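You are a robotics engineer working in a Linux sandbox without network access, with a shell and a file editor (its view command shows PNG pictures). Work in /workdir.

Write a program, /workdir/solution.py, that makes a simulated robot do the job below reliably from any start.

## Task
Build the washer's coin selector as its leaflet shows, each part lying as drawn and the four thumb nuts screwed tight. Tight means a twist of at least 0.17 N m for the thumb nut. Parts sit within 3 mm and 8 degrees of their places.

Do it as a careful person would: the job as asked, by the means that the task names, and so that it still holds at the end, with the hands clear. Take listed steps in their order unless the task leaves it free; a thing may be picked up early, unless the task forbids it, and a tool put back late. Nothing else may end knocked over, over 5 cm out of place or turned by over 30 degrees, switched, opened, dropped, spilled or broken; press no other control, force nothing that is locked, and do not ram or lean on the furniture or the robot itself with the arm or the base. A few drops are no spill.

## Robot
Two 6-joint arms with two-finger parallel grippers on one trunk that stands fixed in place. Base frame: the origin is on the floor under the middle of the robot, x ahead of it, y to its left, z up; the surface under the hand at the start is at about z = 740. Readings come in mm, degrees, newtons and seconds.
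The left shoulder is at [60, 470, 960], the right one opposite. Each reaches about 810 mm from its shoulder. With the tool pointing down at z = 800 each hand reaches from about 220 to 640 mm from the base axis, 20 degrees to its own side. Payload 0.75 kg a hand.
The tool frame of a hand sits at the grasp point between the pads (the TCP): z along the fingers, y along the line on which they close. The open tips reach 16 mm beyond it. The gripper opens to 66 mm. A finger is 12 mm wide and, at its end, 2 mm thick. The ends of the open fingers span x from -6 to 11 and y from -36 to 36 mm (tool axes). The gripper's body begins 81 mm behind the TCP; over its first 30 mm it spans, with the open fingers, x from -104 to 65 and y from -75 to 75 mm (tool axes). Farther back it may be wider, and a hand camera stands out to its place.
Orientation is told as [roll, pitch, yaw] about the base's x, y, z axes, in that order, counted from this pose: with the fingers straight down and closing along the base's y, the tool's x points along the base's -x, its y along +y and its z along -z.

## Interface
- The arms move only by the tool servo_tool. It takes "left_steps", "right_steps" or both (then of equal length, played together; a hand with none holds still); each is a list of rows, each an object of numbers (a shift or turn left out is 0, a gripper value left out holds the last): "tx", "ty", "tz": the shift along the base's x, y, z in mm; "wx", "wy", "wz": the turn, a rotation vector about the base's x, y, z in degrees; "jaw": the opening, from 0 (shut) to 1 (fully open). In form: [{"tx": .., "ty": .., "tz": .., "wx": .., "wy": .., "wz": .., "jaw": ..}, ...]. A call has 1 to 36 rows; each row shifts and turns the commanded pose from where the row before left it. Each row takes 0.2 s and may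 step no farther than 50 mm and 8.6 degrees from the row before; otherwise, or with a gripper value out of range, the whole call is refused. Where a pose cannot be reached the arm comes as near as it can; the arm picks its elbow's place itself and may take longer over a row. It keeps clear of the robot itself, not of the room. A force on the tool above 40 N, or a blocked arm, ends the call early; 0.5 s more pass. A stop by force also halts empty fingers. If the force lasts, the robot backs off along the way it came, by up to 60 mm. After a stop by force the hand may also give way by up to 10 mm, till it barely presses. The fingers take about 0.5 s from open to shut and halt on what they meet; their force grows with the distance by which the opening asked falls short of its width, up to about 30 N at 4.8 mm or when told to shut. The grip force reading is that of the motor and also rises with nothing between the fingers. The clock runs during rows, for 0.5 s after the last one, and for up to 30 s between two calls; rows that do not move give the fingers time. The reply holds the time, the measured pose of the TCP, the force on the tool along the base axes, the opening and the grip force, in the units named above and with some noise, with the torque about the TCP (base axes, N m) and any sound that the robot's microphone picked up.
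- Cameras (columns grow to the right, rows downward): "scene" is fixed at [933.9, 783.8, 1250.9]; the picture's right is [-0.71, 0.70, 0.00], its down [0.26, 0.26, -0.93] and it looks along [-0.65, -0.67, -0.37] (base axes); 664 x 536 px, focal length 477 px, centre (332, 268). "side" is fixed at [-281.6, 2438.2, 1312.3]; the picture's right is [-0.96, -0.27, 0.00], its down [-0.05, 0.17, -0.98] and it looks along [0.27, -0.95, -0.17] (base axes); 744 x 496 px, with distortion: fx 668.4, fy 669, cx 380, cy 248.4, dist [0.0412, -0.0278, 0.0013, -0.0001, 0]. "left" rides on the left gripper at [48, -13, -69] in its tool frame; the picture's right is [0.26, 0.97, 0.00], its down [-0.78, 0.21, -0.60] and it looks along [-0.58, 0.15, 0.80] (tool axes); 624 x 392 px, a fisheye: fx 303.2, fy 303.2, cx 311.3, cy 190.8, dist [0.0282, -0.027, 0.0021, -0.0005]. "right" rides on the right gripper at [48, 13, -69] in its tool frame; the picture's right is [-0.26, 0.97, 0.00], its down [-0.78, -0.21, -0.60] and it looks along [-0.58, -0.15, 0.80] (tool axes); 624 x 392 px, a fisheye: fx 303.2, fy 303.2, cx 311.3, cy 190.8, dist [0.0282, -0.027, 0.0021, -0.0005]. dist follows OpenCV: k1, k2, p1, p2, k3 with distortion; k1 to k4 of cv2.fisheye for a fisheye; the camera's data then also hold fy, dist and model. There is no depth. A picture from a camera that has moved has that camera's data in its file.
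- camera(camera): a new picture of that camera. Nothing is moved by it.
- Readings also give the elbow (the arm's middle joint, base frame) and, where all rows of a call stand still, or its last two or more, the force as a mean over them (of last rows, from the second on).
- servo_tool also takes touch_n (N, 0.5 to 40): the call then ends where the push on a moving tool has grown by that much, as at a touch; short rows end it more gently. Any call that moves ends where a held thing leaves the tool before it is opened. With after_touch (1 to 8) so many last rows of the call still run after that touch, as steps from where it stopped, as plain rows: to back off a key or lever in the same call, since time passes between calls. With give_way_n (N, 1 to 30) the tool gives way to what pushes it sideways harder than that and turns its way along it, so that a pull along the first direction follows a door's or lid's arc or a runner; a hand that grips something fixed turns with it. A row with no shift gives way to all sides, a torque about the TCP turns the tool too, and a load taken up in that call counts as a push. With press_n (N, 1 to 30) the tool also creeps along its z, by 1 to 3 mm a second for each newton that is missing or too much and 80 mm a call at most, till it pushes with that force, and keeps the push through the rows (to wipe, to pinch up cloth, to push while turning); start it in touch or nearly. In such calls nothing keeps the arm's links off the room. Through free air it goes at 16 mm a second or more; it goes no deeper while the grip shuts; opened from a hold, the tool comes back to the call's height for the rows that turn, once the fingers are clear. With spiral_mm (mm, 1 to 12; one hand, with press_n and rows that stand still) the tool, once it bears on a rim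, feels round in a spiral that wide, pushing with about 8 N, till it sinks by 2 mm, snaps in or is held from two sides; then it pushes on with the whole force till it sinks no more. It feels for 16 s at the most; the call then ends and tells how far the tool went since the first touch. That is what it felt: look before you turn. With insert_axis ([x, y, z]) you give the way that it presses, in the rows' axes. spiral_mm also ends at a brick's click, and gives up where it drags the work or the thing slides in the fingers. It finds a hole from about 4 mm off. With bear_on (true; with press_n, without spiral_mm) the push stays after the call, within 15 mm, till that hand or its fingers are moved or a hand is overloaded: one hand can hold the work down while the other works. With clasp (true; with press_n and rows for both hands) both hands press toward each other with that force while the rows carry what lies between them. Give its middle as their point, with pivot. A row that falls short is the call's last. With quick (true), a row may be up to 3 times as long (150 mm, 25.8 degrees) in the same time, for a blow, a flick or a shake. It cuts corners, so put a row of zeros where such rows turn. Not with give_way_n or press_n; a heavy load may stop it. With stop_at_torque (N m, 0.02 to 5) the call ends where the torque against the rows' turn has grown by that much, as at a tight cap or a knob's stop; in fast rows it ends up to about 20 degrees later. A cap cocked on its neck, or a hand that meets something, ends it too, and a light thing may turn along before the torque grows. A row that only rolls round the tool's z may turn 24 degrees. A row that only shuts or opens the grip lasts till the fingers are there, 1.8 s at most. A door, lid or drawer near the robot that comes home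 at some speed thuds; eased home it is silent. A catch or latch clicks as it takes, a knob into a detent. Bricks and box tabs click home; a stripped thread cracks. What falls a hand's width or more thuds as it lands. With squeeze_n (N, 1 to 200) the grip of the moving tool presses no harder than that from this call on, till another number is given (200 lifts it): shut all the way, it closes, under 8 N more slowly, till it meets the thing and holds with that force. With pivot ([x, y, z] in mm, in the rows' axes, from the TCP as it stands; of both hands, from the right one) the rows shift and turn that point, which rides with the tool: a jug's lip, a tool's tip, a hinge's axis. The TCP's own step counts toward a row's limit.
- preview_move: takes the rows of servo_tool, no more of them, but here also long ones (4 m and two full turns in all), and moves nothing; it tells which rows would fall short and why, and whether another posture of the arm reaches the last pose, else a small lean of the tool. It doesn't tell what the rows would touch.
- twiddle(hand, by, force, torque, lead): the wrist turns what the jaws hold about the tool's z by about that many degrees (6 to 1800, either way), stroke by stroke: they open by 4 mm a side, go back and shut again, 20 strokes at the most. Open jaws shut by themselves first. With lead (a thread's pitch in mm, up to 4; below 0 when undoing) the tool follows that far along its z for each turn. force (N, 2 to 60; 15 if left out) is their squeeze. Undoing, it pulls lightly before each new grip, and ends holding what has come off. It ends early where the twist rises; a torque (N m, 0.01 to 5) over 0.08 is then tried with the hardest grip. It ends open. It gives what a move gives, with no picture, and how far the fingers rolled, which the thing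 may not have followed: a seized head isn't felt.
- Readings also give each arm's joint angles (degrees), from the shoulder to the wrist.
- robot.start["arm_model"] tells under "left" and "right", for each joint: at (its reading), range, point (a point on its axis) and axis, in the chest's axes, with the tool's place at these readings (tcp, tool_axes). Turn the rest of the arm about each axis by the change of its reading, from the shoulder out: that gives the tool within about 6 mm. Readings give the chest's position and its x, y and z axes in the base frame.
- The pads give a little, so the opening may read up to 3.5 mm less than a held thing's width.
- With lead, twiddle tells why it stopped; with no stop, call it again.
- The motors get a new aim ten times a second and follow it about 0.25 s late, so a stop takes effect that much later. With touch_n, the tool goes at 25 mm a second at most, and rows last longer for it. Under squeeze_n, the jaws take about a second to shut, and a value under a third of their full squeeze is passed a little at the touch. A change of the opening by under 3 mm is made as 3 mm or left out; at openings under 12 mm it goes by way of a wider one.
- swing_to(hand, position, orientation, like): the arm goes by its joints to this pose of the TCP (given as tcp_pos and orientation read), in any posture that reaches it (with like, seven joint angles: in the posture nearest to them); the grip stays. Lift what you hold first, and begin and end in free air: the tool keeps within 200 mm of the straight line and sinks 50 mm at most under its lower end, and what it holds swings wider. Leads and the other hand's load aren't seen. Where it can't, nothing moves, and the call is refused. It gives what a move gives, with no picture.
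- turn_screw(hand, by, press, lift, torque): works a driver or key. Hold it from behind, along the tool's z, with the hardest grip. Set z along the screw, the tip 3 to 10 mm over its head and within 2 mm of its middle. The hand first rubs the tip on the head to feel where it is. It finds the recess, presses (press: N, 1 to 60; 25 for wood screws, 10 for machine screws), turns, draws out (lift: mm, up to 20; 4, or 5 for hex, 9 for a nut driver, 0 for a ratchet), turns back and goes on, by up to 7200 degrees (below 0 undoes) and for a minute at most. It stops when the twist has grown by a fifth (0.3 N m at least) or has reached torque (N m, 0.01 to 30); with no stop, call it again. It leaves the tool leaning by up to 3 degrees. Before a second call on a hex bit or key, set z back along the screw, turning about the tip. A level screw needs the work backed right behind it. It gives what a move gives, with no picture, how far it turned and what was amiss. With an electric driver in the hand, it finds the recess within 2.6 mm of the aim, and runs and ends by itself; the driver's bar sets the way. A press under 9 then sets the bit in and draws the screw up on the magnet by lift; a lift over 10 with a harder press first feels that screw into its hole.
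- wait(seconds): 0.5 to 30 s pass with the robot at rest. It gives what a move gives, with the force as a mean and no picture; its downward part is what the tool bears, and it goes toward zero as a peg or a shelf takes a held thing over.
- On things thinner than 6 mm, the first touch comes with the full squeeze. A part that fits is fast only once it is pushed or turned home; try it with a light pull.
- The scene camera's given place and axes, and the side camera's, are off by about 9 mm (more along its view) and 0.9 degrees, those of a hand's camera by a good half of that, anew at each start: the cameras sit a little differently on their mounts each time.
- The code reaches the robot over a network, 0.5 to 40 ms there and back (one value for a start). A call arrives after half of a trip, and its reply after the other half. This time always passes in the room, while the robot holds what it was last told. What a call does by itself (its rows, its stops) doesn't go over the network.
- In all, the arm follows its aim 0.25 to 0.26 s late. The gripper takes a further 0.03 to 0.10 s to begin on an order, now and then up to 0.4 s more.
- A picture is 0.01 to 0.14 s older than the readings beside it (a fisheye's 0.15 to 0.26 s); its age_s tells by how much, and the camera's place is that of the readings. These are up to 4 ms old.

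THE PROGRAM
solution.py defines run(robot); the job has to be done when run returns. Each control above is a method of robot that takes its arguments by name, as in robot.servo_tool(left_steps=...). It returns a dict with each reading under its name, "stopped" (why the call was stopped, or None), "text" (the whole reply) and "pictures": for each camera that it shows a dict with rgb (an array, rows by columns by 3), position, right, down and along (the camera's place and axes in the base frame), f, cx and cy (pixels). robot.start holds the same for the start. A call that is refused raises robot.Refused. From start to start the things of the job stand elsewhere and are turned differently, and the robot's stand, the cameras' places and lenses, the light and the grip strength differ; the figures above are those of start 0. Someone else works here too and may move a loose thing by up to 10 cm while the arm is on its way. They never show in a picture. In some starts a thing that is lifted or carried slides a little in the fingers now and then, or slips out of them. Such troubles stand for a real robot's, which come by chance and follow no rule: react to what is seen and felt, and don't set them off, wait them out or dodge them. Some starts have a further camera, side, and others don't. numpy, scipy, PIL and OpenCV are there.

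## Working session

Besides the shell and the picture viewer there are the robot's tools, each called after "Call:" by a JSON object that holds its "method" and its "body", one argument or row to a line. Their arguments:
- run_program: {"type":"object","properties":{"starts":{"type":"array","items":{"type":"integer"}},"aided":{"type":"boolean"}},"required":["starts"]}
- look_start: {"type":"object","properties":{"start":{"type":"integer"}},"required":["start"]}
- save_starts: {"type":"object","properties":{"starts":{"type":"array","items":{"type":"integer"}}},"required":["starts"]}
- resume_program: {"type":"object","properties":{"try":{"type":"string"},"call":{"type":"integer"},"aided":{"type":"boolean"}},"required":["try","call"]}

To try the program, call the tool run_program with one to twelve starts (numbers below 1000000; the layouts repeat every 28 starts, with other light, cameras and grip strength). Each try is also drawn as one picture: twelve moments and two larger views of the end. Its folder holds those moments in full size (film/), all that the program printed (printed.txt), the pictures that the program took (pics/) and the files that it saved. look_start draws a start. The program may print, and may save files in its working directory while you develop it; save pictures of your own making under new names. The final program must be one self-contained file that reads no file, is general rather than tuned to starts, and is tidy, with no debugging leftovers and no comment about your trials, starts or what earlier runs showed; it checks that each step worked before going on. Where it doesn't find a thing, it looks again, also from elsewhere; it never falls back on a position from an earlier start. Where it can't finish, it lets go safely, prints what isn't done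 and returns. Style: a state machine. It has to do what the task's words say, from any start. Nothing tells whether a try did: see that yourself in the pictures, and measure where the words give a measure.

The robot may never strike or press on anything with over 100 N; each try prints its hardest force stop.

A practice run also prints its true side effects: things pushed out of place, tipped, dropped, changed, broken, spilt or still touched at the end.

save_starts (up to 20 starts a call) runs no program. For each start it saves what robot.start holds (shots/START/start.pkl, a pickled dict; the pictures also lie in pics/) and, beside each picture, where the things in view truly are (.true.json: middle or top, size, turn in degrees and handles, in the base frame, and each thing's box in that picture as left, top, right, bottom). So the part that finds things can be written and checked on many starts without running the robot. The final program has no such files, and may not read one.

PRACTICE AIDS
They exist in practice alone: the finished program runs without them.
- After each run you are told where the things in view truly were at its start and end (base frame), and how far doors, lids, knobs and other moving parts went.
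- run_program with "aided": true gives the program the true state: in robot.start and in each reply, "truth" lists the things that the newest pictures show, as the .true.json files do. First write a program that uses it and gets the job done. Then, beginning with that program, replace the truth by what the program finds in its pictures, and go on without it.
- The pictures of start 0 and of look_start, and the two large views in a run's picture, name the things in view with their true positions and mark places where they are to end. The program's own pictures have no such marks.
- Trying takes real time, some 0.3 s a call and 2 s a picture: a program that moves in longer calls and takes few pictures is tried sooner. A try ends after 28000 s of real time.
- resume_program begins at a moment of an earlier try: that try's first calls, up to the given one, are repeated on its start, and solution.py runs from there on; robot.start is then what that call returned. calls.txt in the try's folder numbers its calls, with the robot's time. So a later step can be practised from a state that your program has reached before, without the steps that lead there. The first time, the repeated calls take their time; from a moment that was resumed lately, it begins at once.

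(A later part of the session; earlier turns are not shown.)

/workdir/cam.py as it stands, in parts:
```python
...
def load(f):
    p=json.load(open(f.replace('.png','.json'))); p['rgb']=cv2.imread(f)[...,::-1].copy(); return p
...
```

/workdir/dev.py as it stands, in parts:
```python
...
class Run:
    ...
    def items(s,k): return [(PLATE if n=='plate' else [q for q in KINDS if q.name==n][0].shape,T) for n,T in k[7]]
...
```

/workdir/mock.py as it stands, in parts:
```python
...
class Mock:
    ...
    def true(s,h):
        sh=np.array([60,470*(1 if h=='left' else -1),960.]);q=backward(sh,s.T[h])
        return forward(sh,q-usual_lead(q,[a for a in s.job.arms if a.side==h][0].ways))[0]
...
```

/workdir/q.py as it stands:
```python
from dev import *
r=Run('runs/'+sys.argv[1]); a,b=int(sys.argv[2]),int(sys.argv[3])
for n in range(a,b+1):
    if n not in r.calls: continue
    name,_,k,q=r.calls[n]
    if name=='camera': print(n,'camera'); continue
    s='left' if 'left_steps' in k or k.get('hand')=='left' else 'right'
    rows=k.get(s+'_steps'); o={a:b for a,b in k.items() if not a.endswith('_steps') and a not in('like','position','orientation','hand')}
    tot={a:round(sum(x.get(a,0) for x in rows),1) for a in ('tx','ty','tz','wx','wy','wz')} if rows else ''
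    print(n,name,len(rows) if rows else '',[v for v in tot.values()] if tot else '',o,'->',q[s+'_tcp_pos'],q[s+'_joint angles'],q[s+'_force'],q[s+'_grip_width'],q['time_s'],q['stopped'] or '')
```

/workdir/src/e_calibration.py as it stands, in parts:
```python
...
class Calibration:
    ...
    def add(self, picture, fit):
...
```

View /workdir/runs/036_start35/film.png

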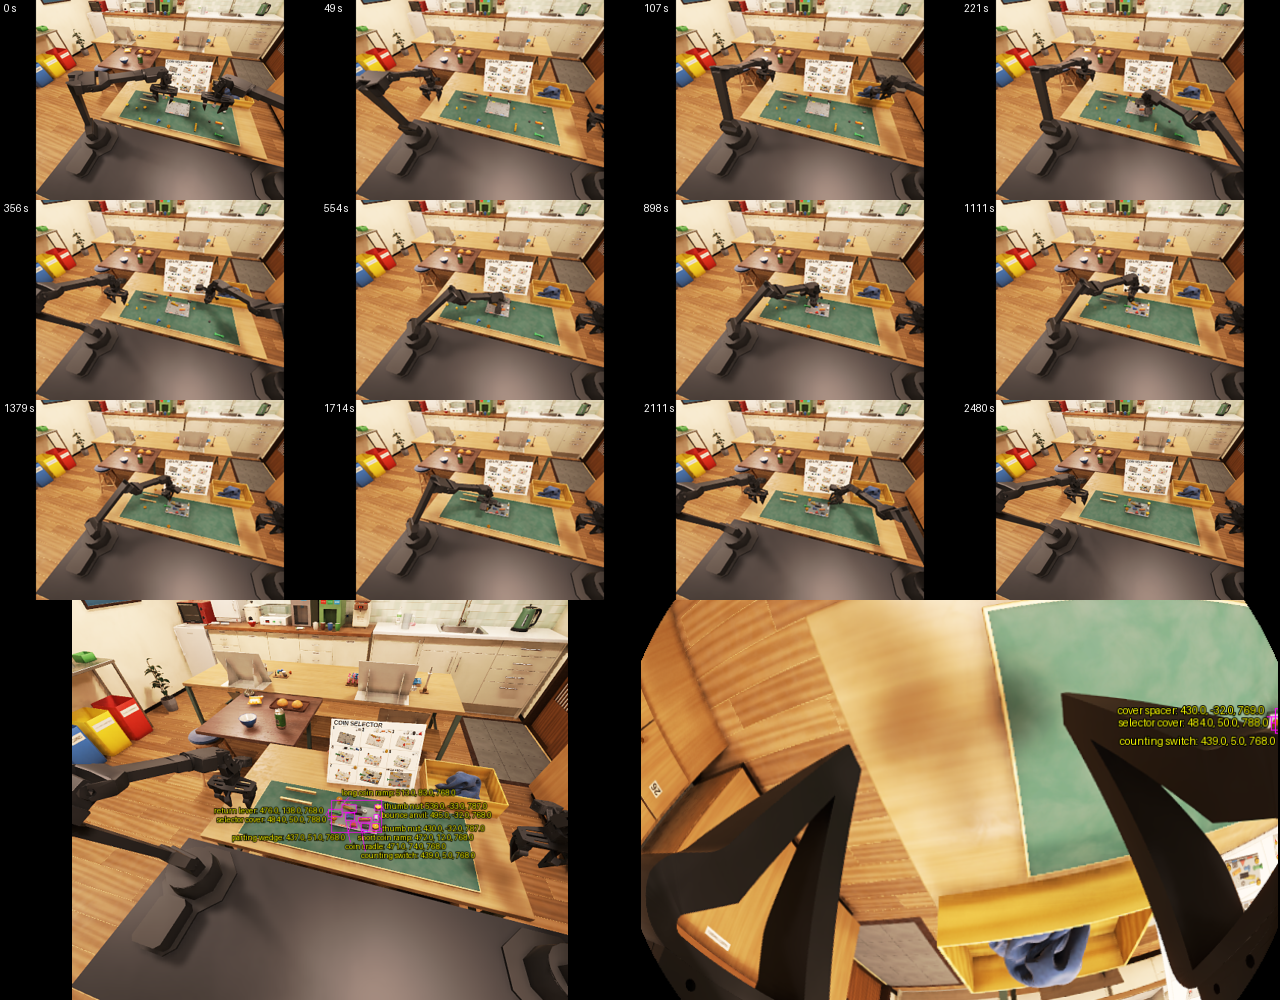

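```bash
cd /workdir && cat t62.py; grep -n "INSPECT\|== inspect" runs/036_start35/notes.txt | head -30; sed -n 1,187p src/b_models.py
```

```text
from dev import *
r=Run('runs/'+sys.argv[1]);ims=[]
for n in map(int,sys.argv[2:]):
    d=r.data(n);im=np.ascontiguousarray(d['rgb'][::-1,::-1]);cv2.putText(im,str(n),(5,20),0,.6,(255,0,255),2);ims.append(im)
sheet(ims,2)
706:[685] == inspect spacer right
711:[695]   INSPECT spacer 0.71 [ 1.27  0.63  0.27 -0.5  -0.53 -0.34]
712:[695]   INSPECT spacer 0.66 [ 1.02 -0.07  0.5  -0.31  0.04 -0.19]
713:[695]   INSPECT spacer 0.67 [ 0.41  1.    0.27  0.1  -0.07  0.08]
714:[695]   INSPECT short ramp 0.92 [ 0.23 -0.01 -0.25  0.01  0.07 -0.21]
715:[695]   INSPECT spacer 0.58 [-0.41  1.6  -0.07 -0.29 -0.04 -0.08]
716:[695]   INSPECT anvil 0.83 [ 0.2  -0.32 -0.18  0.26 -0.55 -1.03]
717:[695]   INSPECT roller 0.81 [ 1.18 -0.16  0.1  -0.34  0.01 -0.19]
718:[695]   INSPECT switch 0.83 [ 0.05  0.29 -0.02 -0.07 -0.15 -0.44]
719:[695]   INSPECT cradle 0.84 [ 0.04  0.07  0.16 -0.19  0.16 -0.28]
720:[695]   INSPECT lever 0.79 [ 0.57 -0.4  -0.3  -0.11 -0.4  -0.28]
721:[695]   INSPECT wedge 0.83 [ 0.04  0.11 -0.14 -0.36 -0.24 -0.55]
722:[695]   INSPECT long ramp 0.87 [ 1.04 -0.28  0.11 -0.13  0.3  -0.13]
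723:[695]   INSPECT magnet 0.66 [-0.1  -0.01 -0.01  0.34 -0.06 -0.73]
1259:[1398] == inspect nut right
1264:[1409]   INSPECT nut 0.65 [ 0.9   1.26  0.7  -0.33  0.06 -0.5 ]
1265:[1409]   INSPECT nut 0.82 [ 1.36  0.76 -0.18 -0.14  0.2  -0.35]
1266:[1409]   INSPECT nut 0.76 [ 0.39 -0.45  0.06  0.17 -0.15 -0.17]
1267:[1409]   INSPECT cover 0.63 [ 0.04 -0.18  0.24  0.4  -0.44 -0.52]
1268:[1409]   INSPECT nut 0.75 [-0.99 -0.67  0.34  0.12 -0.51 -0.63]


# ------------------------------------------------------------------------------------------------ the kit

TABLE, MAT, PLATE_TOP = 740.0, 751.0, 761.0
STUDS = [(-83, 53), (83, 53), (-83, -53), (83, -53)]
STUD_TOP, COVER_TOP, PIN_TOP, POCKET_TOP = 37.0, 20.0, 11.0, 4.0
WEDGE = np.array([(-13, -12), (13, -12), (0, 12)], float)


def seat(u, v, w, turn=0.0):
    """A pose on the plate, whose frame has u to the right, v away from the robot and w up from its top face."""
    return pose(spin(turn * EZ), (u, v, w))


class Grip:
    """A way to hold a part: the fingers close along `across` on the point `middle`, `width` apart. A grip on a corner
    and the face opposite has to be nearly level, with the pads well past the corner."""

    def __init__(self, middle, across, width, cost=0.0, on_corner=False):
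        self.middle, self.across, self.width, self.cost = np.array(middle, float), unit(across), width, cost
        self.on_corner = on_corner


class Kind:
    """A sort of part. Its frame lies in the middle of its box, with z up as it sits in the selector.

    `twins` are the turns that leave it looking the same; a round part may also be turned freely about z. `lookalikes`
    are the poses in which it looks nearly the same, and `turnovers` those in which it does so upside down.
    `catch` is how far over its seat it meets the pins or walls that take it, and it slides down on them until it is
    `short_of_seat` over it."""

    def __init__(self, name, tint, shape, seats, catch, grips, twins=(), is_round=False, holes=(), short_of_seat=0.0):
        self.name, self.tint, self.shape, self.seats, self.catch = name, tint, shape, seats, catch
        self.grips, self.is_round, self.holes, self.short_of_seat = grips, is_round, holes, short_of_seat
        self.twins = [np.eye(4)] + [pose(spin(turn)) for turn in twins]
        self.lookalikes, self.turnovers = [np.eye(4)], []
        self.half_height = -shape.corners[:, 2].min()


def drilled(solids, holes, diameter=5.7, z0=-7.0, z1=7.0):
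    return Shape(solids, [bore(u, v, diameter, z0, z1) for u, v in holes])


def round_grips(diameter, length):
    return [Grip((0, 0, 0), EX, diameter), Grip((0, 0, 0), EZ, length, 0.5)]


def bar_grips(across, width, offsets, height=0.0):
    return [Grip((offset, 0, height), across, width, abs(offset) / 12) for offset in offsets]


# A tint is a range of hue, saturation and value.
RED, ORANGE = [(-15, 16), (0.25, 1), (0.1, 1)], [(12, 46), (0.5, 1), (0.15, 1)]
BRASS, YELLOW = [(22, 68), (0.5, 1), (0.1, 1)], [(37, 70), (0.3, 1), (0.2, 1)]
GREEN, BLUE = [(90, 165), (0.22, 1), (0.08, 1)], [(185, 235), (0.25, 1), (0.1, 1)]
WHITE, STEEL, DARK = [(-90, 270), (0, 0.38), (0.45, 1)], [(-90, 45), (0, 0.8), (0.15, 1)], [(-90, 115), (0, 0.55), (0, 0.6)]
FLIP, HALF_TURNS = [180 * EX], [180 * EZ, 180 * EX, 180 * EY]
ROLLER = Kind("roller", WHITE, drilled([Cylinder(0, 0, 9, -7, 7, 0.6)], [(0, 0)]), [seat(34, 30, 7)], PIN_TOP,
              round_grips(18, 14), FLIP, True, [(0, 0)])
SHORT_RAMP = Kind("short ramp", ORANGE, drilled([block(0, 0, 48, 12, -7, 7, radius=0.4)], [(-15, 0), (15, 0)]),
                  [seat(38, -12, 7, 18)], PIN_TOP,
                  bar_grips(EY, 12, (0, -12, 12)) + bar_grips(EZ, 14, [0]) + [Grip((0, 0, 0), EX, 48, 0.7)], HALF_TURNS,
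                  holes=[(-15, 0), (15, 0)])
LONG_RAMP = Kind("long ramp", BRASS, drilled([block(0, 0, 68, 12, -7, 7, radius=0.2)], [(-24, 0), (24, 0)]),
                 [seat(-33, 28, 7, -14)], PIN_TOP, bar_grips(EY, 12, (0, -12, 12, -22, 22)) + bar_grips(EZ, 14, [0]), HALF_TURNS,
                 holes=[(-24, 0), (24, 0)])
ANVIL = Kind("anvil", STEEL, Shape([block(0, 0, 14, 22, -7, 7, radius=0.5, spacing=1.3)], is_polished=True), [seat(82, 12, 7)],
             POCKET_TOP, [Grip((0, 0, 0), EX, 14), Grip((0, 0, 0), EY, 22, 0.3), Grip((0, 0, 0), EZ, 14)], HALF_TURNS)
MAGNET = Kind("magnet", DARK, Shape([Cylinder(0, 0, 8, -7, 7, 1.0)]), [seat(6, 53, 7)], POCKET_TOP,
              round_grips(16, 14), FLIP, True)
PARTING_WEDGE = Kind("wedge", RED, Shape([Prism(WEDGE, -7, 7, 0.2)]), [seat(0, -47, 7)], POCKET_TOP,
                     [Grip((0, 0, 0), EY, 24, 0.0, True), Grip((0, -3, 0), EZ, 14)]
                     + [Grip((2.95 * side, -6.55, 0), (-24 * side, 13, 0), 22.9, 0.3, True) for side in (1, -1)], [180 * EY])
PARTING_WEDGE.lookalikes = [turned(np.eye(4), turn * EZ, -4 * EY) for turn in (0, 120, -120)]
SWITCH = Kind("switch", DARK, drilled([block(0, -1.5, 30, 16, -7, 7, radius=0.4), block(-8, 8, 6, 3, -3, 3)],
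                                        [(-9, -1.5), (9, -1.5)]), [seat(46, -44.5, 7)], PIN_TOP,
              [Grip((0, -1.5, 0), EX, 30), Grip((5, -1.5, 0), EY, 16, 0.3), Grip((0, -1.5, 0), EZ, 14)],
              holes=[(-9, -1.5), (9, -1.5)])
LEVER = Kind("lever", GREEN, drilled([Cylinder(21, 0, 8, -7, 7, 0.4), block(-2, 0, 44, 8, -7, 7, radius=0.4),
                                        block(-26, 0, 6, 20, -7, 7, radius=1.0)], [(21, 0)]),
             [seat(-87, -8, 7)], PIN_TOP,
             bar_grips(EY, 8, (3, -8)) + [Grip((0, 0, 0), EX, 58, 14.0), Grip((0, 0, 0), EZ, 14)], FLIP, holes=[(21, 0)])
CRADLE = Kind("cradle", BLUE, drilled([Cylinder(-10, -4.5, 8, -7, 7, 0.4), block(4, -4.5, 28, 8, -7, 7, radius=0.4),
                                         block(-10, 4, 8, 17, -7, 7, radius=0.4)], [(-10, -4.5)]),
              [seat(-23, -13.5, 7)], PIN_TOP,
              [Grip((8, -4.5, 0), EY, 8), Grip((0, -4.5, 0), EX, 36, 0.7), Grip((-10, 0, 0), EY, 25, 0.7),
               Grip((-6, -4.5, 0), EZ, 14)], holes=[(-10, -4.5)])
SPACER = Kind("spacer", YELLOW, drilled([Cylinder(0, 0, 7, -8, 8, 0.6)], [(0, 0)], 6.8, -8.0, 8.0),
              [seat(u, v, 8) for u, v in STUDS], STUD_TOP, round_grips(14, 16), FLIP, True, [(0, 0)])
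NUT = Kind("nut", BRASS,
           drilled([Cylinder(0, 0, 12.85, -2.4, 6.5, 1.2), Cylinder(0, 0, 7.5, -6.5, -2.4, 0.6)], [(0, 0)], 6.0, -6.5, 6.5),
           [seat(u, v, COVER_TOP + 6.5) for u, v in STUDS], STUD_TOP - COVER_TOP,
           [Grip((0, 0, 2), EX, 25), Grip((0, 0, 0), EZ, 13, 0.5)], (), True, [(0, 0)], 6.0)
SWITCH.turnovers, NUT.turnovers = [pose(spin(180 * EY))], [pose(spin(180 * EX))]
COVER = Kind("cover", DARK,
             Shape([block(0, 0, 50, 12, -7, 11, radius=0.8)],
                   [painted(rectangle(0, 0, 194, 134), -7.2, 7.0)]
                   + [ring_samples(u, v, 3.75, -7.2, 1, -1, 0, 2.0) for u, v in STUDS]),
             [seat(0, 0, 27)], STUD_TOP - 16, bar_grips(EY, 12, (0, -12, 12), 4) + [Grip((0, 0, 4), EX, 50, 0.3)], [180 * EZ], holes=STUDS)
COVER.half_height = 11.0
LEAFLET_STEPS = [[ROLLER, SHORT_RAMP, LONG_RAMP], [ANVIL, MAGNET, PARTING_WEDGE], [SWITCH, LEVER, CRADLE],
                 [SPACER], [COVER], [NUT]]
KINDS = [kind for step in LEAFLET_STEPS for kind in step]


def pocket(inner, outer):
    """The rims and feet of a pocket's wall."""
    rows = []
    for outline, sign in ((inner, -1), (outer, 1)):
        ring = np.c_[outline, np.zeros(len(outline))]
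        for a, b in zip(ring, np.roll(ring, -1, 0)):
            n = sign * unit(np.cross(b - a, EZ))
            rows += [edge_samples(a + POCKET_TOP * EZ, b + POCKET_TOP * EZ, EZ, n, 0, 2.7),
                     edge_samples(a, b, n, n, 0, 2.7)]
    return np.vstack(rows)


def base_plate():
    """The plate's shape, the solids on it that the fingers have to keep clear of, and its pockets."""
    fine = dict(radius=0.05, spacing=2.3)
    solids = [Cylinder(u, v, 3, 14.8, STUD_TOP - 2, 1.7, 2.7) for u, v in STUDS]
    solids += [Cylinder(u, v, 2.9, 0, 15.8, **fine) for u, v in STUDS]
    for kind in (ROLLER, SHORT_RAMP, LONG_RAMP, SWITCH, LEVER, CRADLE):
        solids += [Cylinder(*carry(kind.seats[0], [u, v, 0])[:2], 2.5, 0, 9.9, **fine) for u, v in kind.holes]
    solids += [block(u, v + side * 6.3, 5.8, 2.2, 0, 4, **fine) for u, v in ((-11, -18), (-90, -8)) for side in (1, -1)]
    solids += [block(-47.4 + side * 15, 63.4, 3, 6.8, 0, 7.8, **fine) for side in (1, -1)]
    around = np.arange(20) * np.pi / 10
    pockets = [rectangle(82, 12, 14, 22), 8 * np.c_[np.cos(around), np.sin(around)] + (6, 53), WEDGE + (0, -47)]
    marks = [pocket(widened(outline, 0.55), widened(outline, 2.65)) for outline in pockets]
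    marks += [painted(rectangle(*label), 0, 2.7) for label in ((-47.4, 62.2, 26.6, 8.3), (-45, -61, 30, 8), (45, -61, 30, 8))]
    slab = block(0, 0, 193.6, 133.9, -10.3, -0.15, radius=3.3, spacing=5.3)
    rims = [Prism(widened(outline, by), 0, POCKET_TOP) for by in (2.65, 1.0) for outline in pockets]
    return Shape(solids + [slab], marks), solids + [slab] + rims, Shape([], plain=rims[:len(pockets)])


PLATE, PLATE_SOLIDS, POCKETS = base_plate()
PLATE_BLOCK = Shape([], plain=[block(0, 0, 194, 134, -10, 2)] + PLATE_SOLIDS[:4])

# The bench is told in the frame of the mat's top face, with u to the right and v away from the robot.
MAT_HALF = np.array([450.0, 170.0])
MAT_GREEN = Shape([], [painted(rectangle(0, 0, 890, 330), 0, 6.0)])
MAT_SLAB = Shape([], plain=[block(0, 0, 898, 338, -11, -2.5)])
BATTENS = Shape([block(-275, 90 + side * 35, 150, 10, 0, 14) for side in (1, -1)])
BASKET = Shape([block(428, 295, 304, 200, -11, 80, spacing=6.0)], plain=[block(428, 320, 304, 150, -11, 130)])
LEAFLET = Shape([], [painted(rectangle(0, 160, 420, 320), 0, 8.0)], plain=[block(0, 160, 420, 330, -20, -0.5)])
LEAFLET_SLOPE = 60.0
# The beam on which the robot's arms stand, in the base frame, with the berth that the robot gives it.
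BEAM = Shape([], plain=[block(-30, 0, 420, 1160, 765, 848)])

# ------------------------------------------------------------------------------------------------ the gripper

FULL_OPENING = 66.0
CLEAR_HEIGHT = 820.0
# Behind the fingers, in the tool's frame: their rail, the wrist, the hand camera, and the bracket opposite it.
BODY_SOLIDS = [Solid([(x, side * y, z) for x, y in ((-26, 74), (12, 74), (-36, 25), (27, 25)) for side in (1, -1) for z in (-78, -103)])]
BODY_SOLIDS += [Solid([(x, y, z) for x, z in profile for y in (-half, half)]) for half, profile in (
    (28, ((-42, -103), (27, -103), (27, -190), (-42, -190))),
    (26, ((66, -76), (50, -63), (20, -92), (20, -102), (54, -92))),
    (24, ((-98, -92), (-109, -118), (-70, -138), (-30, -130), (-30, -108))))]
GRIPPER_BODY = Shape([], plain=BODY_SOLIDS)
GRIPPER_SKIN = np.vstack([(solid.corners[:, None] + solid.corners)[np.triu_indices(len(solid.corners))] / 2 for solid in BODY_SOLIDS])
GRIPPER_CORNERS = np.r_[GRIPPER_BODY.corners, [(x, y, 16) for x in (-2, 9) for y in (-35, 35)]]
FINGER_NEAR_EDGE = np.array([(8.41, 1.88, 16), (19.64, 25.79, -40)])
FINGER_FAR_EDGE = np.array([(-1.31, 0.03, 16), (-26.33, 6.79, -55)])
FINGER_TIP_EDGE = np.array([(-1.2, 0.02, 15.65), (8.3, 0.14, 15.92)])


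def on_finger(points, side, opening):
    return (np.array(points, float) + [0, opening / 2, 0]) * [1, side, 1]


@lru_cache(maxsize=None)
def fingers(opening):
    """Both fingers in the tool's frame, each as a blade and the thick root behind it."""
    blade = [*FINGER_NEAR_EDGE, *FINGER_FAR_EDGE, (8.4, 0, 16), (-1.3, 2, 16), (19.6, 5, -40), (-26, 22, -55)]
    root = [(x, y, z) for y in (6, 26) for x, z in ((20, -38), (26, -48), (26, -58), (10, -85), (-38, -85), (-26, -55))]
    return Shape([], plain=[Solid(on_finger(part, side, opening)) for side in (1, -1) for part in (blade, root)])


def finger_edges(opening):
    """The straight edges of the fingers that a hand camera sees against the room."""
    marks = []
    for side in (1, -1):
        for (a, b), spacing in ((FINGER_NEAR_EDGE, 2.4), (FINGER_FAR_EDGE, 2.8), (FINGER_TIP_EDGE, 1.2)):
            marks.append(edge_samples(*on_finger([a + 0.05 * (b - a), a + 0.85 * (b - a)], side, opening), EX, EX, 0, spacing))
    return Shape([], marks)
```

```bash
cd /workdir && python3 t62.py 036_start35 688 690 693 695 2>&1 | tail -3; python3 q.py 036_start35 685 696 | cut -c1-120
```

```text
685 camera
686 servo_tool 22 [-205.1, -392.2, 74.0, -16.7, 8.9, 26.8] {} -> [305.6, -426.2, 941.6] [10.4, -16.8, 0.0, 131.0, -0.3, 
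687 servo_tool 21 [197.1, -327.1, -70.1, -0.4, 1.1, -91.9] {} -> [488.7, 112.8, 865.8] [40.2, 50.2, 0.0, 47.5, -1.0, 84.
688 camera
689 servo_tool 15 [-32.9, 2.1, 3.9, -21.7, -4.7, 98.6] {} -> [454.2, 115.0, 857.8] [42.4, 33.3, 0.0, 81.3, -1.2, 52.8, 5
690 camera
691 servo_tool 14 [-164.1, 325.0, 66.2, 11.1, 12.3, -7.5] {} -> [292.0, 435.3, 940.4] [9.2, -17.2, 0.0, 131.6, -0.9, 67.
692 servo_tool 22 [153.0, 424.4, -73.4, 9.1, -5.7, -2.0] {} -> [456.4, -4.1, 859.8] [49.8, 53.2, 0.0, 43.8, -0.7, 72.1, 
693 camera
694 servo_tool 15 [12.1, -18.8, 13.8, -13.9, -25.0, 95.9] {} -> [467.6, -22.2, 861.5] [47.8, 46.0, 0.0, 57.9, -0.3, 59.4
695 camera
696 servo_tool 19 [-165.2, -405.7, 59.6, 1.3, 20.0, -96.6] {} -> [306.7, -426.1, 943.0] [10.3, -16.8, 0.0, 130.7, -0.3, 
```

View /workdir/pics/m1.png

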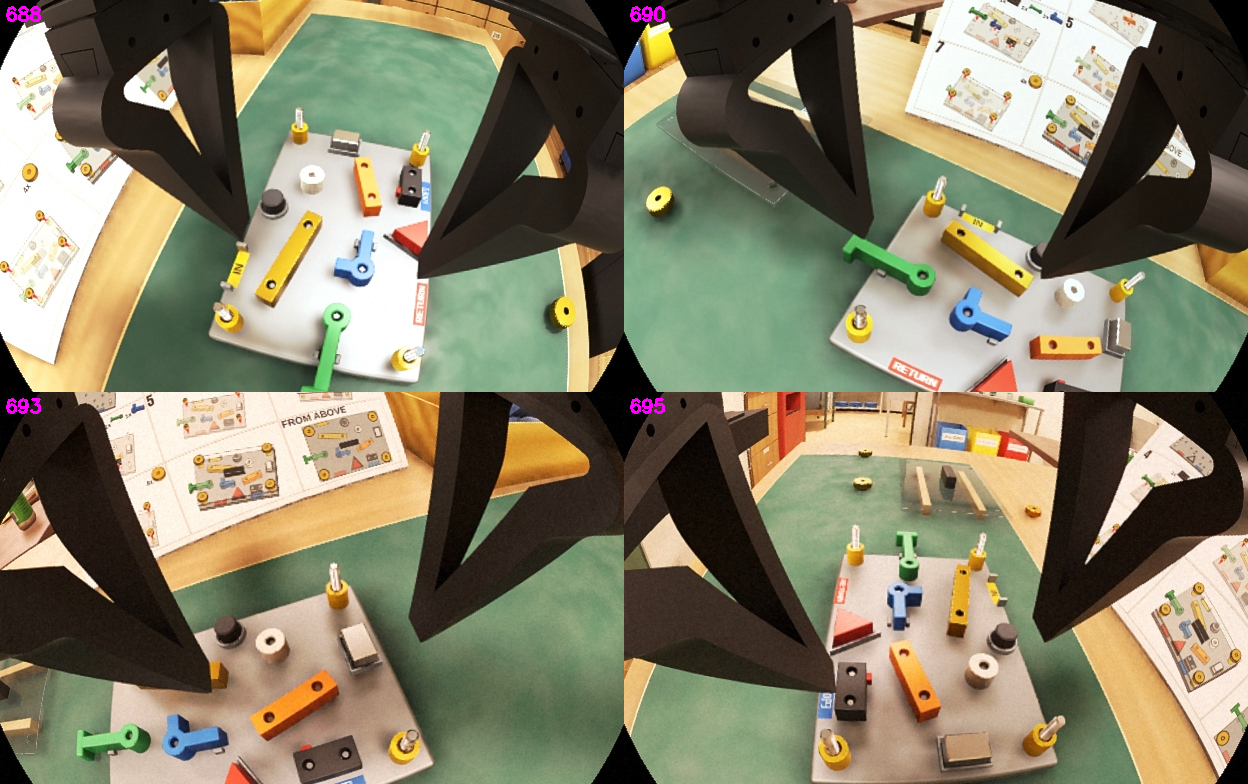

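```bash
cd /workdir && ls shots | head -40 | tr '\n' ' '; ls shots/7 shots/7/pics; python3 - <<'E'
import json,glob
for s in (7,2,4,3,9,14):
    seen=set()
    for f in glob.glob(f'shots/{s}/pics/*.true.json'):
        j=json.load(open(f))
        L=j if isinstance(j,list) else j.get('things',j)
        for t in L:
            m=t.get('middle')
            if m and m[2]<756 and str(m) not in seen:
                seen.add(str(m)); print(s,{k:v for k,v in t.items() if k!='box'})
E
ls runs/036_start35
```

```text
0 1 10 11 12 13 14 15 16 17 18 19 2 20 21 22 23 24 25 26 27 3 4 5 6 7 8 9 shots/7:
pics
start.pkl

shots/7/pics:
000_left.json
000_left.png
000_left.true.json
000_right.json
000_right.png
000_right.true.json
000_scene.json
000_scene.png
000_scene.true.json
000_side.json
000_side.png
000_side.true.json
calls.txt
film
film.png
log.pkl
notes.txt
pics
printed.txt
solution.py
states.pkl
```

```bash
cd /workdir && cat src/g_plans.py
```

```text
# ------------------------------------------------------------------------------------------------ choosing a hold

PAD = np.array([3.3, 0.0, 13.0])
HOVER = 40.0
NO_WAY, LAST_RESORT = 1e3, 120.0
HOLDS_AT_ONCE = 100


def lean_of(tools):
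    return np.degrees(np.arccos(np.clip(-tools[..., 2, 2], -1, 1)))


def strain(arm, tools, rises=(0.0, 55.0)):
    """For a stack of tool poses: a cost that grows as the arm nears its limits there or straight above."""
    cost = 0.0
    for rise in rises:
        raised = tools.copy()
        raised[..., 2, 3] += rise
        _, dip, bend, roll, pitch, twist = np.moveaxis(arm.joints_for(raised), -1, 0)
        cost = cost + np.clip((32 - bend) / 4.5, 0, 3) ** 2
        for margin, comfortable in ((-9.2 - dip, 7), (dip + 135, 10), (bend - 18, 18), (150 - bend, 10), (pitch - 15, 14),
                                    (120 - pitch, 8), (110 - np.abs(roll), 40), (168 - np.abs(twist), 15)):
            cost = cost + np.where(margin < 0, NO_WAY, 1.5 * np.clip(1 - margin / comfortable, 0, 1) ** 2)
    return cost


def viewpoint(arm, target, distance, turn=0.0, least_lean=-15):
    """The most upright pose that the arm takes with ease in which the target lies `distance` beyond its TCP."""
    facing = spin(EZ * heading(target - arm.shoulder))
    turns = [facing @ spin(-EY * lean) @ spin(EZ * turn) @ TOOL_DOWN for lean in range(least_lean, 66, 5)]
    tools = np.array([pose(R, target - R @ [-12, 0, distance]) for R in turns])
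    return tools[np.argmin(strain(arm, tools, [0.0]) + 0.1 * np.arange(len(tools)))]


def way_up(tool):
    """The steepest way along which open fingers leave a part without sweeping sideways."""
    return unit(EZ - tool[:3, 1] * tool[2, 1])


def room(world, tool, opening, cloud):
    """How near the fingers come to the cloud, the floor or the walls, or half of how near the gripper's body comes."""
    hand = fingers(round(opening))
    local = carry(inverse(tool), cloud)
    corners, body = carry(tool, hand.corners), carry(tool, GRIPPER_SKIN)
    gaps = [(corners[:, 2] - world.floor(corners, 3)).min() + 1, (body[:, 2] - world.floor(body, 6)).min() / 2,
            world.wall_gap(corners), world.wall_gap(body) / 2]
    if len(local):
        gaps += [hand.distance(local).min(), GRIPPER_BODY.distance(local).min() / 2]
    return float(min(gaps))


def crowding(gap):
    return NO_WAY if gap < 0.5 else 6 * max(0.0, 1 - gap / 4) ** 2


class Hold:
    """A grip with the tool's pose in the part's frame."""

    def __init__(self, grip, tool, cost=0.0):
        self.grip, self.tool, self.cost = grip, tool, cost

    def fits(self, kind):
        """Whether both pads bear on the grip, without the fingers meeting the rest of the part first."""
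        local = carry(inverse(self.tool), body_cloud(kind))
        x, y, z = local.T
        on_pad = (z < 14.5) & (np.abs(x - PAD[0]) < 9 - z / 4)
        return (all((on_pad & (side * y > self.grip.width / 2 - 1.2)).any() for side in (1, -1))
                and fingers(round(self.grip.width + 2)).distance(local).min() > 0.4)


def holds_of(kind, T, fineness=1):
    """The ways to hold a part that lies at T: each level grip, from both sides, with several leans and depths."""
    holds, up = [], T[2, :3]
    for grip in kind.grips:
        if abs(grip.across @ up) > (0.4 if grip.on_corner else 0.6):
            continue
        down = unit(grip.across * (grip.across @ up) - up)
        lifts = [(0.0, 0.0), (2.0, 0.4), (4.0, 1.5)] + [(5.5, 4.0)] * (fineness > 1)
        overshoots = [(8.0, 0.0), (3.0, 12.0)] if grip.on_corner else [(3.0, 0.0)]
        for across, lean in product((grip.across, -grip.across), np.linspace(-50, 50, 20 * fineness + 1)):
            z = spin(across * lean) @ down
            R, ahead = np.c_[np.cross(across, z), across, z], z - down * (z @ down)
            for (lift, lift_cost), (overshoot, risk) in product(lifts, overshoots):
                tool = pose(R, grip.middle + overshoot * ahead - lift * down - R @ PAD)
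                holds.append(Hold(grip, tool, grip.cost + lift_cost + risk))
    return holds


def spins_of(kind, T, fineness=1):
    """T, and for a round part the poses that look the same."""
    return [T @ pose(spin(EZ * turn)) for turn in np.arange(0, 360, 15 / fineness)] if kind.is_round else [T]


def squared(kind, T):
    """T, with a round part that lies on its side turned until its x axis is level."""
    if kind.is_round and abs(T[2, 2]) < 0.75:
        x = unit(np.cross(T[:3, 2], EZ))
        return pose(np.c_[x, np.cross(T[:3, 2], x), T[:3, 2]], T[:3, 3])
    return T


def swung(poses, vectors, pivots):
    """A stack of poses, each turned by its rotation vector about its pivot."""
    R = Rotation.from_rotvec(vectors.reshape(-1, 3), degrees=True).as_matrix().reshape(vectors.shape + (3,))
    result = poses.copy()
    result[..., :3, :3] = R @ poses[..., :3, :3]
    result[..., :3, 3] = np.einsum("...ij,...j->...i", R, poses[..., :3, 3] - pivots) + pivots
    return result


class Stance:
    """One end of a move: the tool's pose, and the opening with which the fingers come or go."""

    def __init__(self, tool, opening, cost):
        self.tool, self.opening, self.cost = tool, opening, cost


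class Site:
    """One end of a move: for each hold, the tool poses that serve there and what they cost."""

    def __init__(self, world, arm, cloud, holds, tools, costs, gaps, is_seat=False):
        self.world, self.cloud, self.holds, self.gaps, self.is_seat = world, cloud, holds, gaps, is_seat
        self.tools = tools.reshape(len(holds), -1, 4, 4)
        self.costs = np.broadcast_to(costs, tools.shape[:-2]).reshape(len(holds), -1).astype(float)
        self.costs[self.tools[..., 2, 2] > -0.5] = NO_WAY
        useful = self.costs < NO_WAY
        self.costs[useful] += strain(arm, self.tools[useful]) + (lean_of(self.tools[useful]) / 22) ** 2
        self.least = self.costs.min(1)

    def best(self, index, ceiling, tries=12):
        """The cheapest stance for a hold once the room round the gripper is counted, if it costs under ceiling."""
        found, tools, width = None, self.tools[index], self.holds[index].grip.width
        corners = np.r_[GRIPPER_BODY.corners, fingers(round(width + min(self.gaps))).corners]
        lowest = (tools[:, 2, :3] @ corners.T).min(1) + tools[:, 2, 3]
        costs = self.costs[index] + NO_WAY * (lowest < self.world.floor(tools[:, :3, 3], -15) - 0.5)
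        for variant in np.argsort(costs)[:tries]:
            cost, tool = costs[variant], tools[variant]
            for extra, gap in enumerate(self.gaps):
                if cost + 0.7 * extra >= ceiling:
                    break
                opening = min(width + gap, FULL_OPENING)
                near = self.cloud[np.abs(self.cloud[:, :2] - tool[:2, 3]).max(1) < (190 if lean_of(tool) > 25 else 70)]
                free = room(self.world, tool, opening, near)
                if self.is_seat:
                    free = min(free, room(self.world, shifted(tool, 1.5 * EZ), width, near))
                total = cost + 0.7 * extra + crowding(free)
                if total < ceiling:
                    found, ceiling = Stance(tool, opening, total), total
        return found


def tools_for(holds, poses):
    return np.array(poses)[None] @ np.array([hold.tool for hold in holds])[:, None]


def pick_site(world, arm, thing, holds, T, fineness=1):
    """The tool may come askew, tipped or turned about the upright, since the pads square the part as they shut."""
    is_upright = abs(T[2, 2]) >= 0.75
    tools = tools_for(holds, spins_of(thing.kind, T, fineness) if is_upright else [T])
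    if thing.kind.is_round and is_upright:
        errors = [(0, 0)] + [(-5, 0), (5, 0)] * (fineness > 1)
    else:
        errors = list(product(range(-12, 13, 4), np.linspace(-40, 40, 10 * fineness + 1)))
    pads, axes = tools[..., :3, 3] + tools[..., :3, :3] @ PAD, unit(np.cross(tools[..., :3, 1], EZ))
    tools = np.stack([swung(swung(tools, axes * tip, pads), 0 * axes + EZ * skew, pads) for tip, skew in errors], 2)
    costs = np.abs(errors) @ [0.4, 1.2 if thing.kind is PARTING_WEDGE else 0.35]
    return Site(world, arm, world.cloud(), holds, tools, costs, (18, 13, 9, 28))


def seat_site(world, arm, thing, holds, seat):
    kind = thing.kind
    poses = [T for twin in kind.twins for T in spins_of(kind, world.plate @ seat @ twin)]
    return Site(world, arm, world.cloud(without=thing), holds, tools_for(holds, poses), 0.0, (8, 5), True)


def floor_site(world, arm, thing, holds, poses, costs):
    """The part may be let go aslant, if that leaves the tool more upright and the part falls into its rest."""
    kind, poses = thing.kind, np.array(poses)
    tools = tools_for(holds, poses)
    axes = unit(np.cross(tools[..., :3, 2], -EZ))
    all_tools, all_costs = [], []
    for slant in [0] if kind is COVER else [0, 12, 24, 31, 38]:
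        ups = [np.einsum("pji,hpj->hpi", poses[:, :3, :3], EZ * np.cos(a) - np.cross(axes, EZ) * np.sin(a))
               for a in np.radians([slant, slant + 7, slant + 9])]
        heights = [mass_height(kind, up) for up in ups]
        slanted = swung(tools, axes * slant, carry_each(poses, mass_centre(kind)))
        slanted[..., 2, 3] += heights[0] - mass_height(kind, poses[:, 2, :3])
        all_tools.append(slanted)
        all_costs.append(costs + 0.7 * (slant / 12) ** 2 + NO_WAY * (slant > 0) * ((heights[2] < heights[1]) | (lean_of(tools) < slant)))
    return Site(world, arm, world.cloud(without=thing), holds, np.stack(all_tools, 2), np.stack(all_costs, 2), (8, 5))


def carry_each(poses, point):
    return poses[..., :3, :3] @ point + poses[..., :3, 3]


class Move:
    def __init__(self, arm, hold, pick, place, to_seat):
        self.arm, self.hold, self.pick, self.place, self.to_seat = arm, hold, pick, place, to_seat
        self.cost = hold.cost + pick.cost + place.cost


def cheapest_move(world, arms, thing, place_site, to_seat, ceiling, fineness=1):
    """The cheapest way to take the thing from where it lies to place_site(arm, holds), or None."""
    T = squared(thing.kind, thing.T)
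    all_holds, best = holds_of(thing.kind, T, fineness), None
    for hold in all_holds:
        hold.cost += sum(2 + 3 * (angle(failed.tool[:3, 2], hold.tool[:3, 2]) < 12)
                         for failed in thing.failed_holds if failed.grip is hold.grip)
    all_holds.sort(key=lambda hold: hold.cost + (lean_of(T @ hold.tool) / 22) ** 2)
    for first, arm in product(range(0, len(all_holds), HOLDS_AT_ONCE), arms):
        holds = [hold for hold in all_holds[first:first + HOLDS_AT_ONCE] if hold.cost < ceiling]
        source = holds and pick_site(world, arm, thing, holds, T, fineness)
        own = holds and source.least + [hold.cost for hold in holds]
        usable = [index for index, cost in enumerate(own) if cost < ceiling]
        if not usable:
            continue
        target = place_site(arm, [holds[index] for index in usable])
        for k in np.argsort(own[usable] + target.least):
            index, hold = usable[k], holds[usable[k]]
            if own[index] + target.least[k] >= ceiling:
                break
            pick = hold.fits(thing.kind) and source.best(index, ceiling - hold.cost - target.least[k], 12 * fineness)
            place = pick and target.best(k, ceiling - hold.cost - pick.cost)
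            if place:
                best = Move(arm, hold, pick, place, to_seat)
                ceiling = best.cost
    return best


def free_spots(world, arms, thing):
    """Clear places on the mat for setting a part down: two that both arms reach, and two that suit each arm."""
    kind = thing.kind
    points = level_grid(world.mat, np.arange(-420, 421, 10), np.arange(-145, 141, 10)).reshape(-1, 3)
    cloud = world.cloud(without=thing)[:, :2]
    if kind is COVER:
        clear = cKDTree(cloud / [67, 97]).query(points[:, :2] / [67, 97], p=np.inf)[0] * 67 - 60
    else:
        clear = np.minimum(cKDTree(cloud).query(points[:, :2])[0], world.mat_depth(points) + 8) - kind.shape.reach
    cramped = np.where(clear < 12, NO_WAY, 6 * np.clip(1 - clear / 60, 0, 1) ** 2)
    reaches = np.array([np.linalg.norm((points - arm.shoulder)[:, :2], axis=1) for arm in arms])
    spots = []
    for cost in [np.clip(reaches.max(0) - 560, 0, None) / 25, *(np.abs(reaches - 380) / 60)]:
        cost = cost + cramped
        for _ in range(2):
            if cost.min() < NO_WAY:
                spots.append(points[cost.argmin()])
                cost = cost + NO_WAY * (np.linalg.norm(points - spots[-1], axis=1) < 70)
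    return spots


def onward_costs(world, arms, thing, poses, seat):
    """For upright poses of the part on the mat: what it costs to take it from each to its seat."""
    holds, costs = holds_of(thing.kind, poses[0]), np.full(len(poses), 25.0)
    for arm in arms:
        target = seat_site(world, arm, thing, holds, seat)
        least = target.least + [hold.cost for hold in holds]
        for index in np.argsort(least)[:40]:
            place = least[index] < 25 and holds[index].fits(thing.kind) and target.best(index, 25)
            if place:
                tools = tools_for([holds[index]], [T for upright in poses for T in spins_of(thing.kind, upright)])[0]
                picks = (strain(arm, tools) + (lean_of(tools) / 22) ** 2).reshape(len(poses), -1).min(1)
                costs = np.minimum(costs, picks + place.cost + holds[index].cost)
    return costs


def resting_places(world, arms, thing, seat):
    """Poses in which the part may be set down on its way to the seat, and what the rest of the way costs from each."""
    kind, spots = thing.kind, free_spots(world, arms, thing)
    turns = (0, 180) if kind is COVER else range(0, 360, 30)

    def laid(up):
        return [pose(R, [*spot[:2], resting_height(kind, R, MAT)])
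                for spot in spots for R in (spin(EZ * (turn + heading(world.mat[:, 0]))) @ aligning(up, EZ) for turn in turns)]

    if not spots:
        return [], []
    upright = laid(EZ)
    onward = onward_costs(world, arms, thing, upright, seat)
    flips = [twin for twin in kind.twins if twin[2, 2] < 0][:1]
    poses = upright + [T @ flip for flip in flips for T in upright]
    costs = list(onward) * (1 + len(flips))
    if max((twin[:3, :3] @ thing.T[2, :3])[2] for twin in kind.twins) < 0.75:
        lies = squared(kind, thing.T)[2, :3]
        ups = [lies] if kind.is_round and abs(lies[2]) < 0.75 else \
            [EY, -EY] if kind.is_round else [twin[:3, :3] @ up for up in rests_of(kind)[1:] for twin in kind.twins]
        for up in ups:
            if abs(up[2]) < 0.5 and mass_height(kind, up) < LOW_REST:
                poses += laid(up)
                costs += [onward.min() + 14 + 12 * thing.times_laid] * len(upright)
    return poses, np.array(costs)


def plan_relay(world, arms, thing, relay_cost=0.0, ceiling=LAST_RESORT, seat=None):
    """The move that takes the thing to a place on the mat from which it gets to a seat most easily, or None. If it is
    the last resort and hard to find, more holds are tried."""
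    poses, costs = resting_places(world, arms, thing, world.open_seats(thing.kind)[0] if seat is None else seat)

    def search(fineness, ceiling):
        return cheapest_move(world, arms, thing, lambda arm, holds: floor_site(world, arm, thing, holds, poses, costs + relay_cost),
                             False, ceiling, fineness)

    move = search(1, ceiling) if poses else None
    if poses and ceiling == LAST_RESORT and (not move or move.hold.cost + move.pick.cost > 15):
        return search(3, move.cost if move else ceiling) or move
    return move


def plan_move(world, arms, thing, seat, relay_cost=5.0):
    """The next move of the thing: to its seat, or onto the mat where it then lies better. None if there is no way."""
    direct = None
    if abs(thing.T[2, 2]) > 0.993 and (thing.T[2, 2] > 0 or any(twin[2, 2] < 0 for twin in thing.kind.twins)):
        direct = cheapest_move(world, arms, thing, lambda arm, holds: seat_site(world, arm, thing, holds, seat), True, 40)
    if direct and direct.cost < relay_cost + 2:
        return direct
    return plan_relay(world, arms, thing, relay_cost, direct.cost if direct else LAST_RESORT, seat) or direct


def gets_hemmed_in(world, arms, thing):
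    """Whether a part beside the plate will be much harder to pick up when its turn has come than it is now."""
    def cost(world):
        T = squared(thing.kind, thing.T)
        move = cheapest_move(world, arms, thing, lambda arm, holds: pick_site(world, arm, thing, holds, T), False, LAST_RESORT)
        return move.cost if move else NO_WAY

    return world.plate_depth(thing.T[:3, 3]) > -130 and cost(world.when_due(thing)) > min(cost(world) + 8, LAST_RESORT)


class Stroke:
    """A way to turn a nut: the arm, its tool's first pose in the plate's frame, and how far it turns from there."""

    OPENING = 42.0

    def __init__(self, arm, tool, span):
        self.arm, self.tool, self.span = arm, tool, span


def plan_stroke(world, arms, nut):
    """The longest stroke round a nut on its stud, or None. Far from the shoulder, the tool leans all along it."""
    middle, cloud = carry(world.pose_of(nut), NUT.grips[0].middle), world.cloud(without=nut)
    strokes = []
    for arm in arms:
        for lean in (0, 12, 18, 24, 30, 35):
            turns = [spin(EZ * (heading(middle - arm.shoulder) + turn)) @ spin(-EY * lean) @ TOOL_DOWN for turn in range(144, -145, -8)]
            tools = np.array([pose(R, middle - R @ PAD) for R in turns])
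            easy = strain(arm, tools, (0.0, 35.0)) < 4.5
            easy[easy] = [room(world, tool, Stroke.OPENING, cloud) > 2.5 for tool in tools[easy]]
            runs = [np.r_[easy[first:], False].argmin() for first in range(len(tools))]
            if max(runs) > 3:
                strokes.append(Stroke(arm, inverse(world.plate) @ tools[np.argmax(runs)], 8 * (max(runs) - 1)))
    return max(strokes, key=lambda stroke: stroke.span - lean_of(stroke.tool), default=None)


def pairings(world, arms, kind):
    """Pairs of a loose part and an open seat, beginning with those that share out the parts best."""
    things, seats = world.loose(kind), world.open_seats(kind)

    def stretch(arm, T):
        return max(0.0, np.linalg.norm((T[:3, 3] - arm.shoulder)[:2]) - 500) ** 2

    costs = np.array([[min(stretch(arm, thing.T) + stretch(arm, world.plate @ seat) for arm in arms) for seat in seats]
                      for thing in things]).reshape(len(things), len(seats))
    best = list(zip(*linear_sum_assignment(costs)))
    return [(things[i], seats[j]) for i, j in sorted(np.ndindex(costs.shape), key=lambda pair: (pair not in best, costs[pair]))]
```

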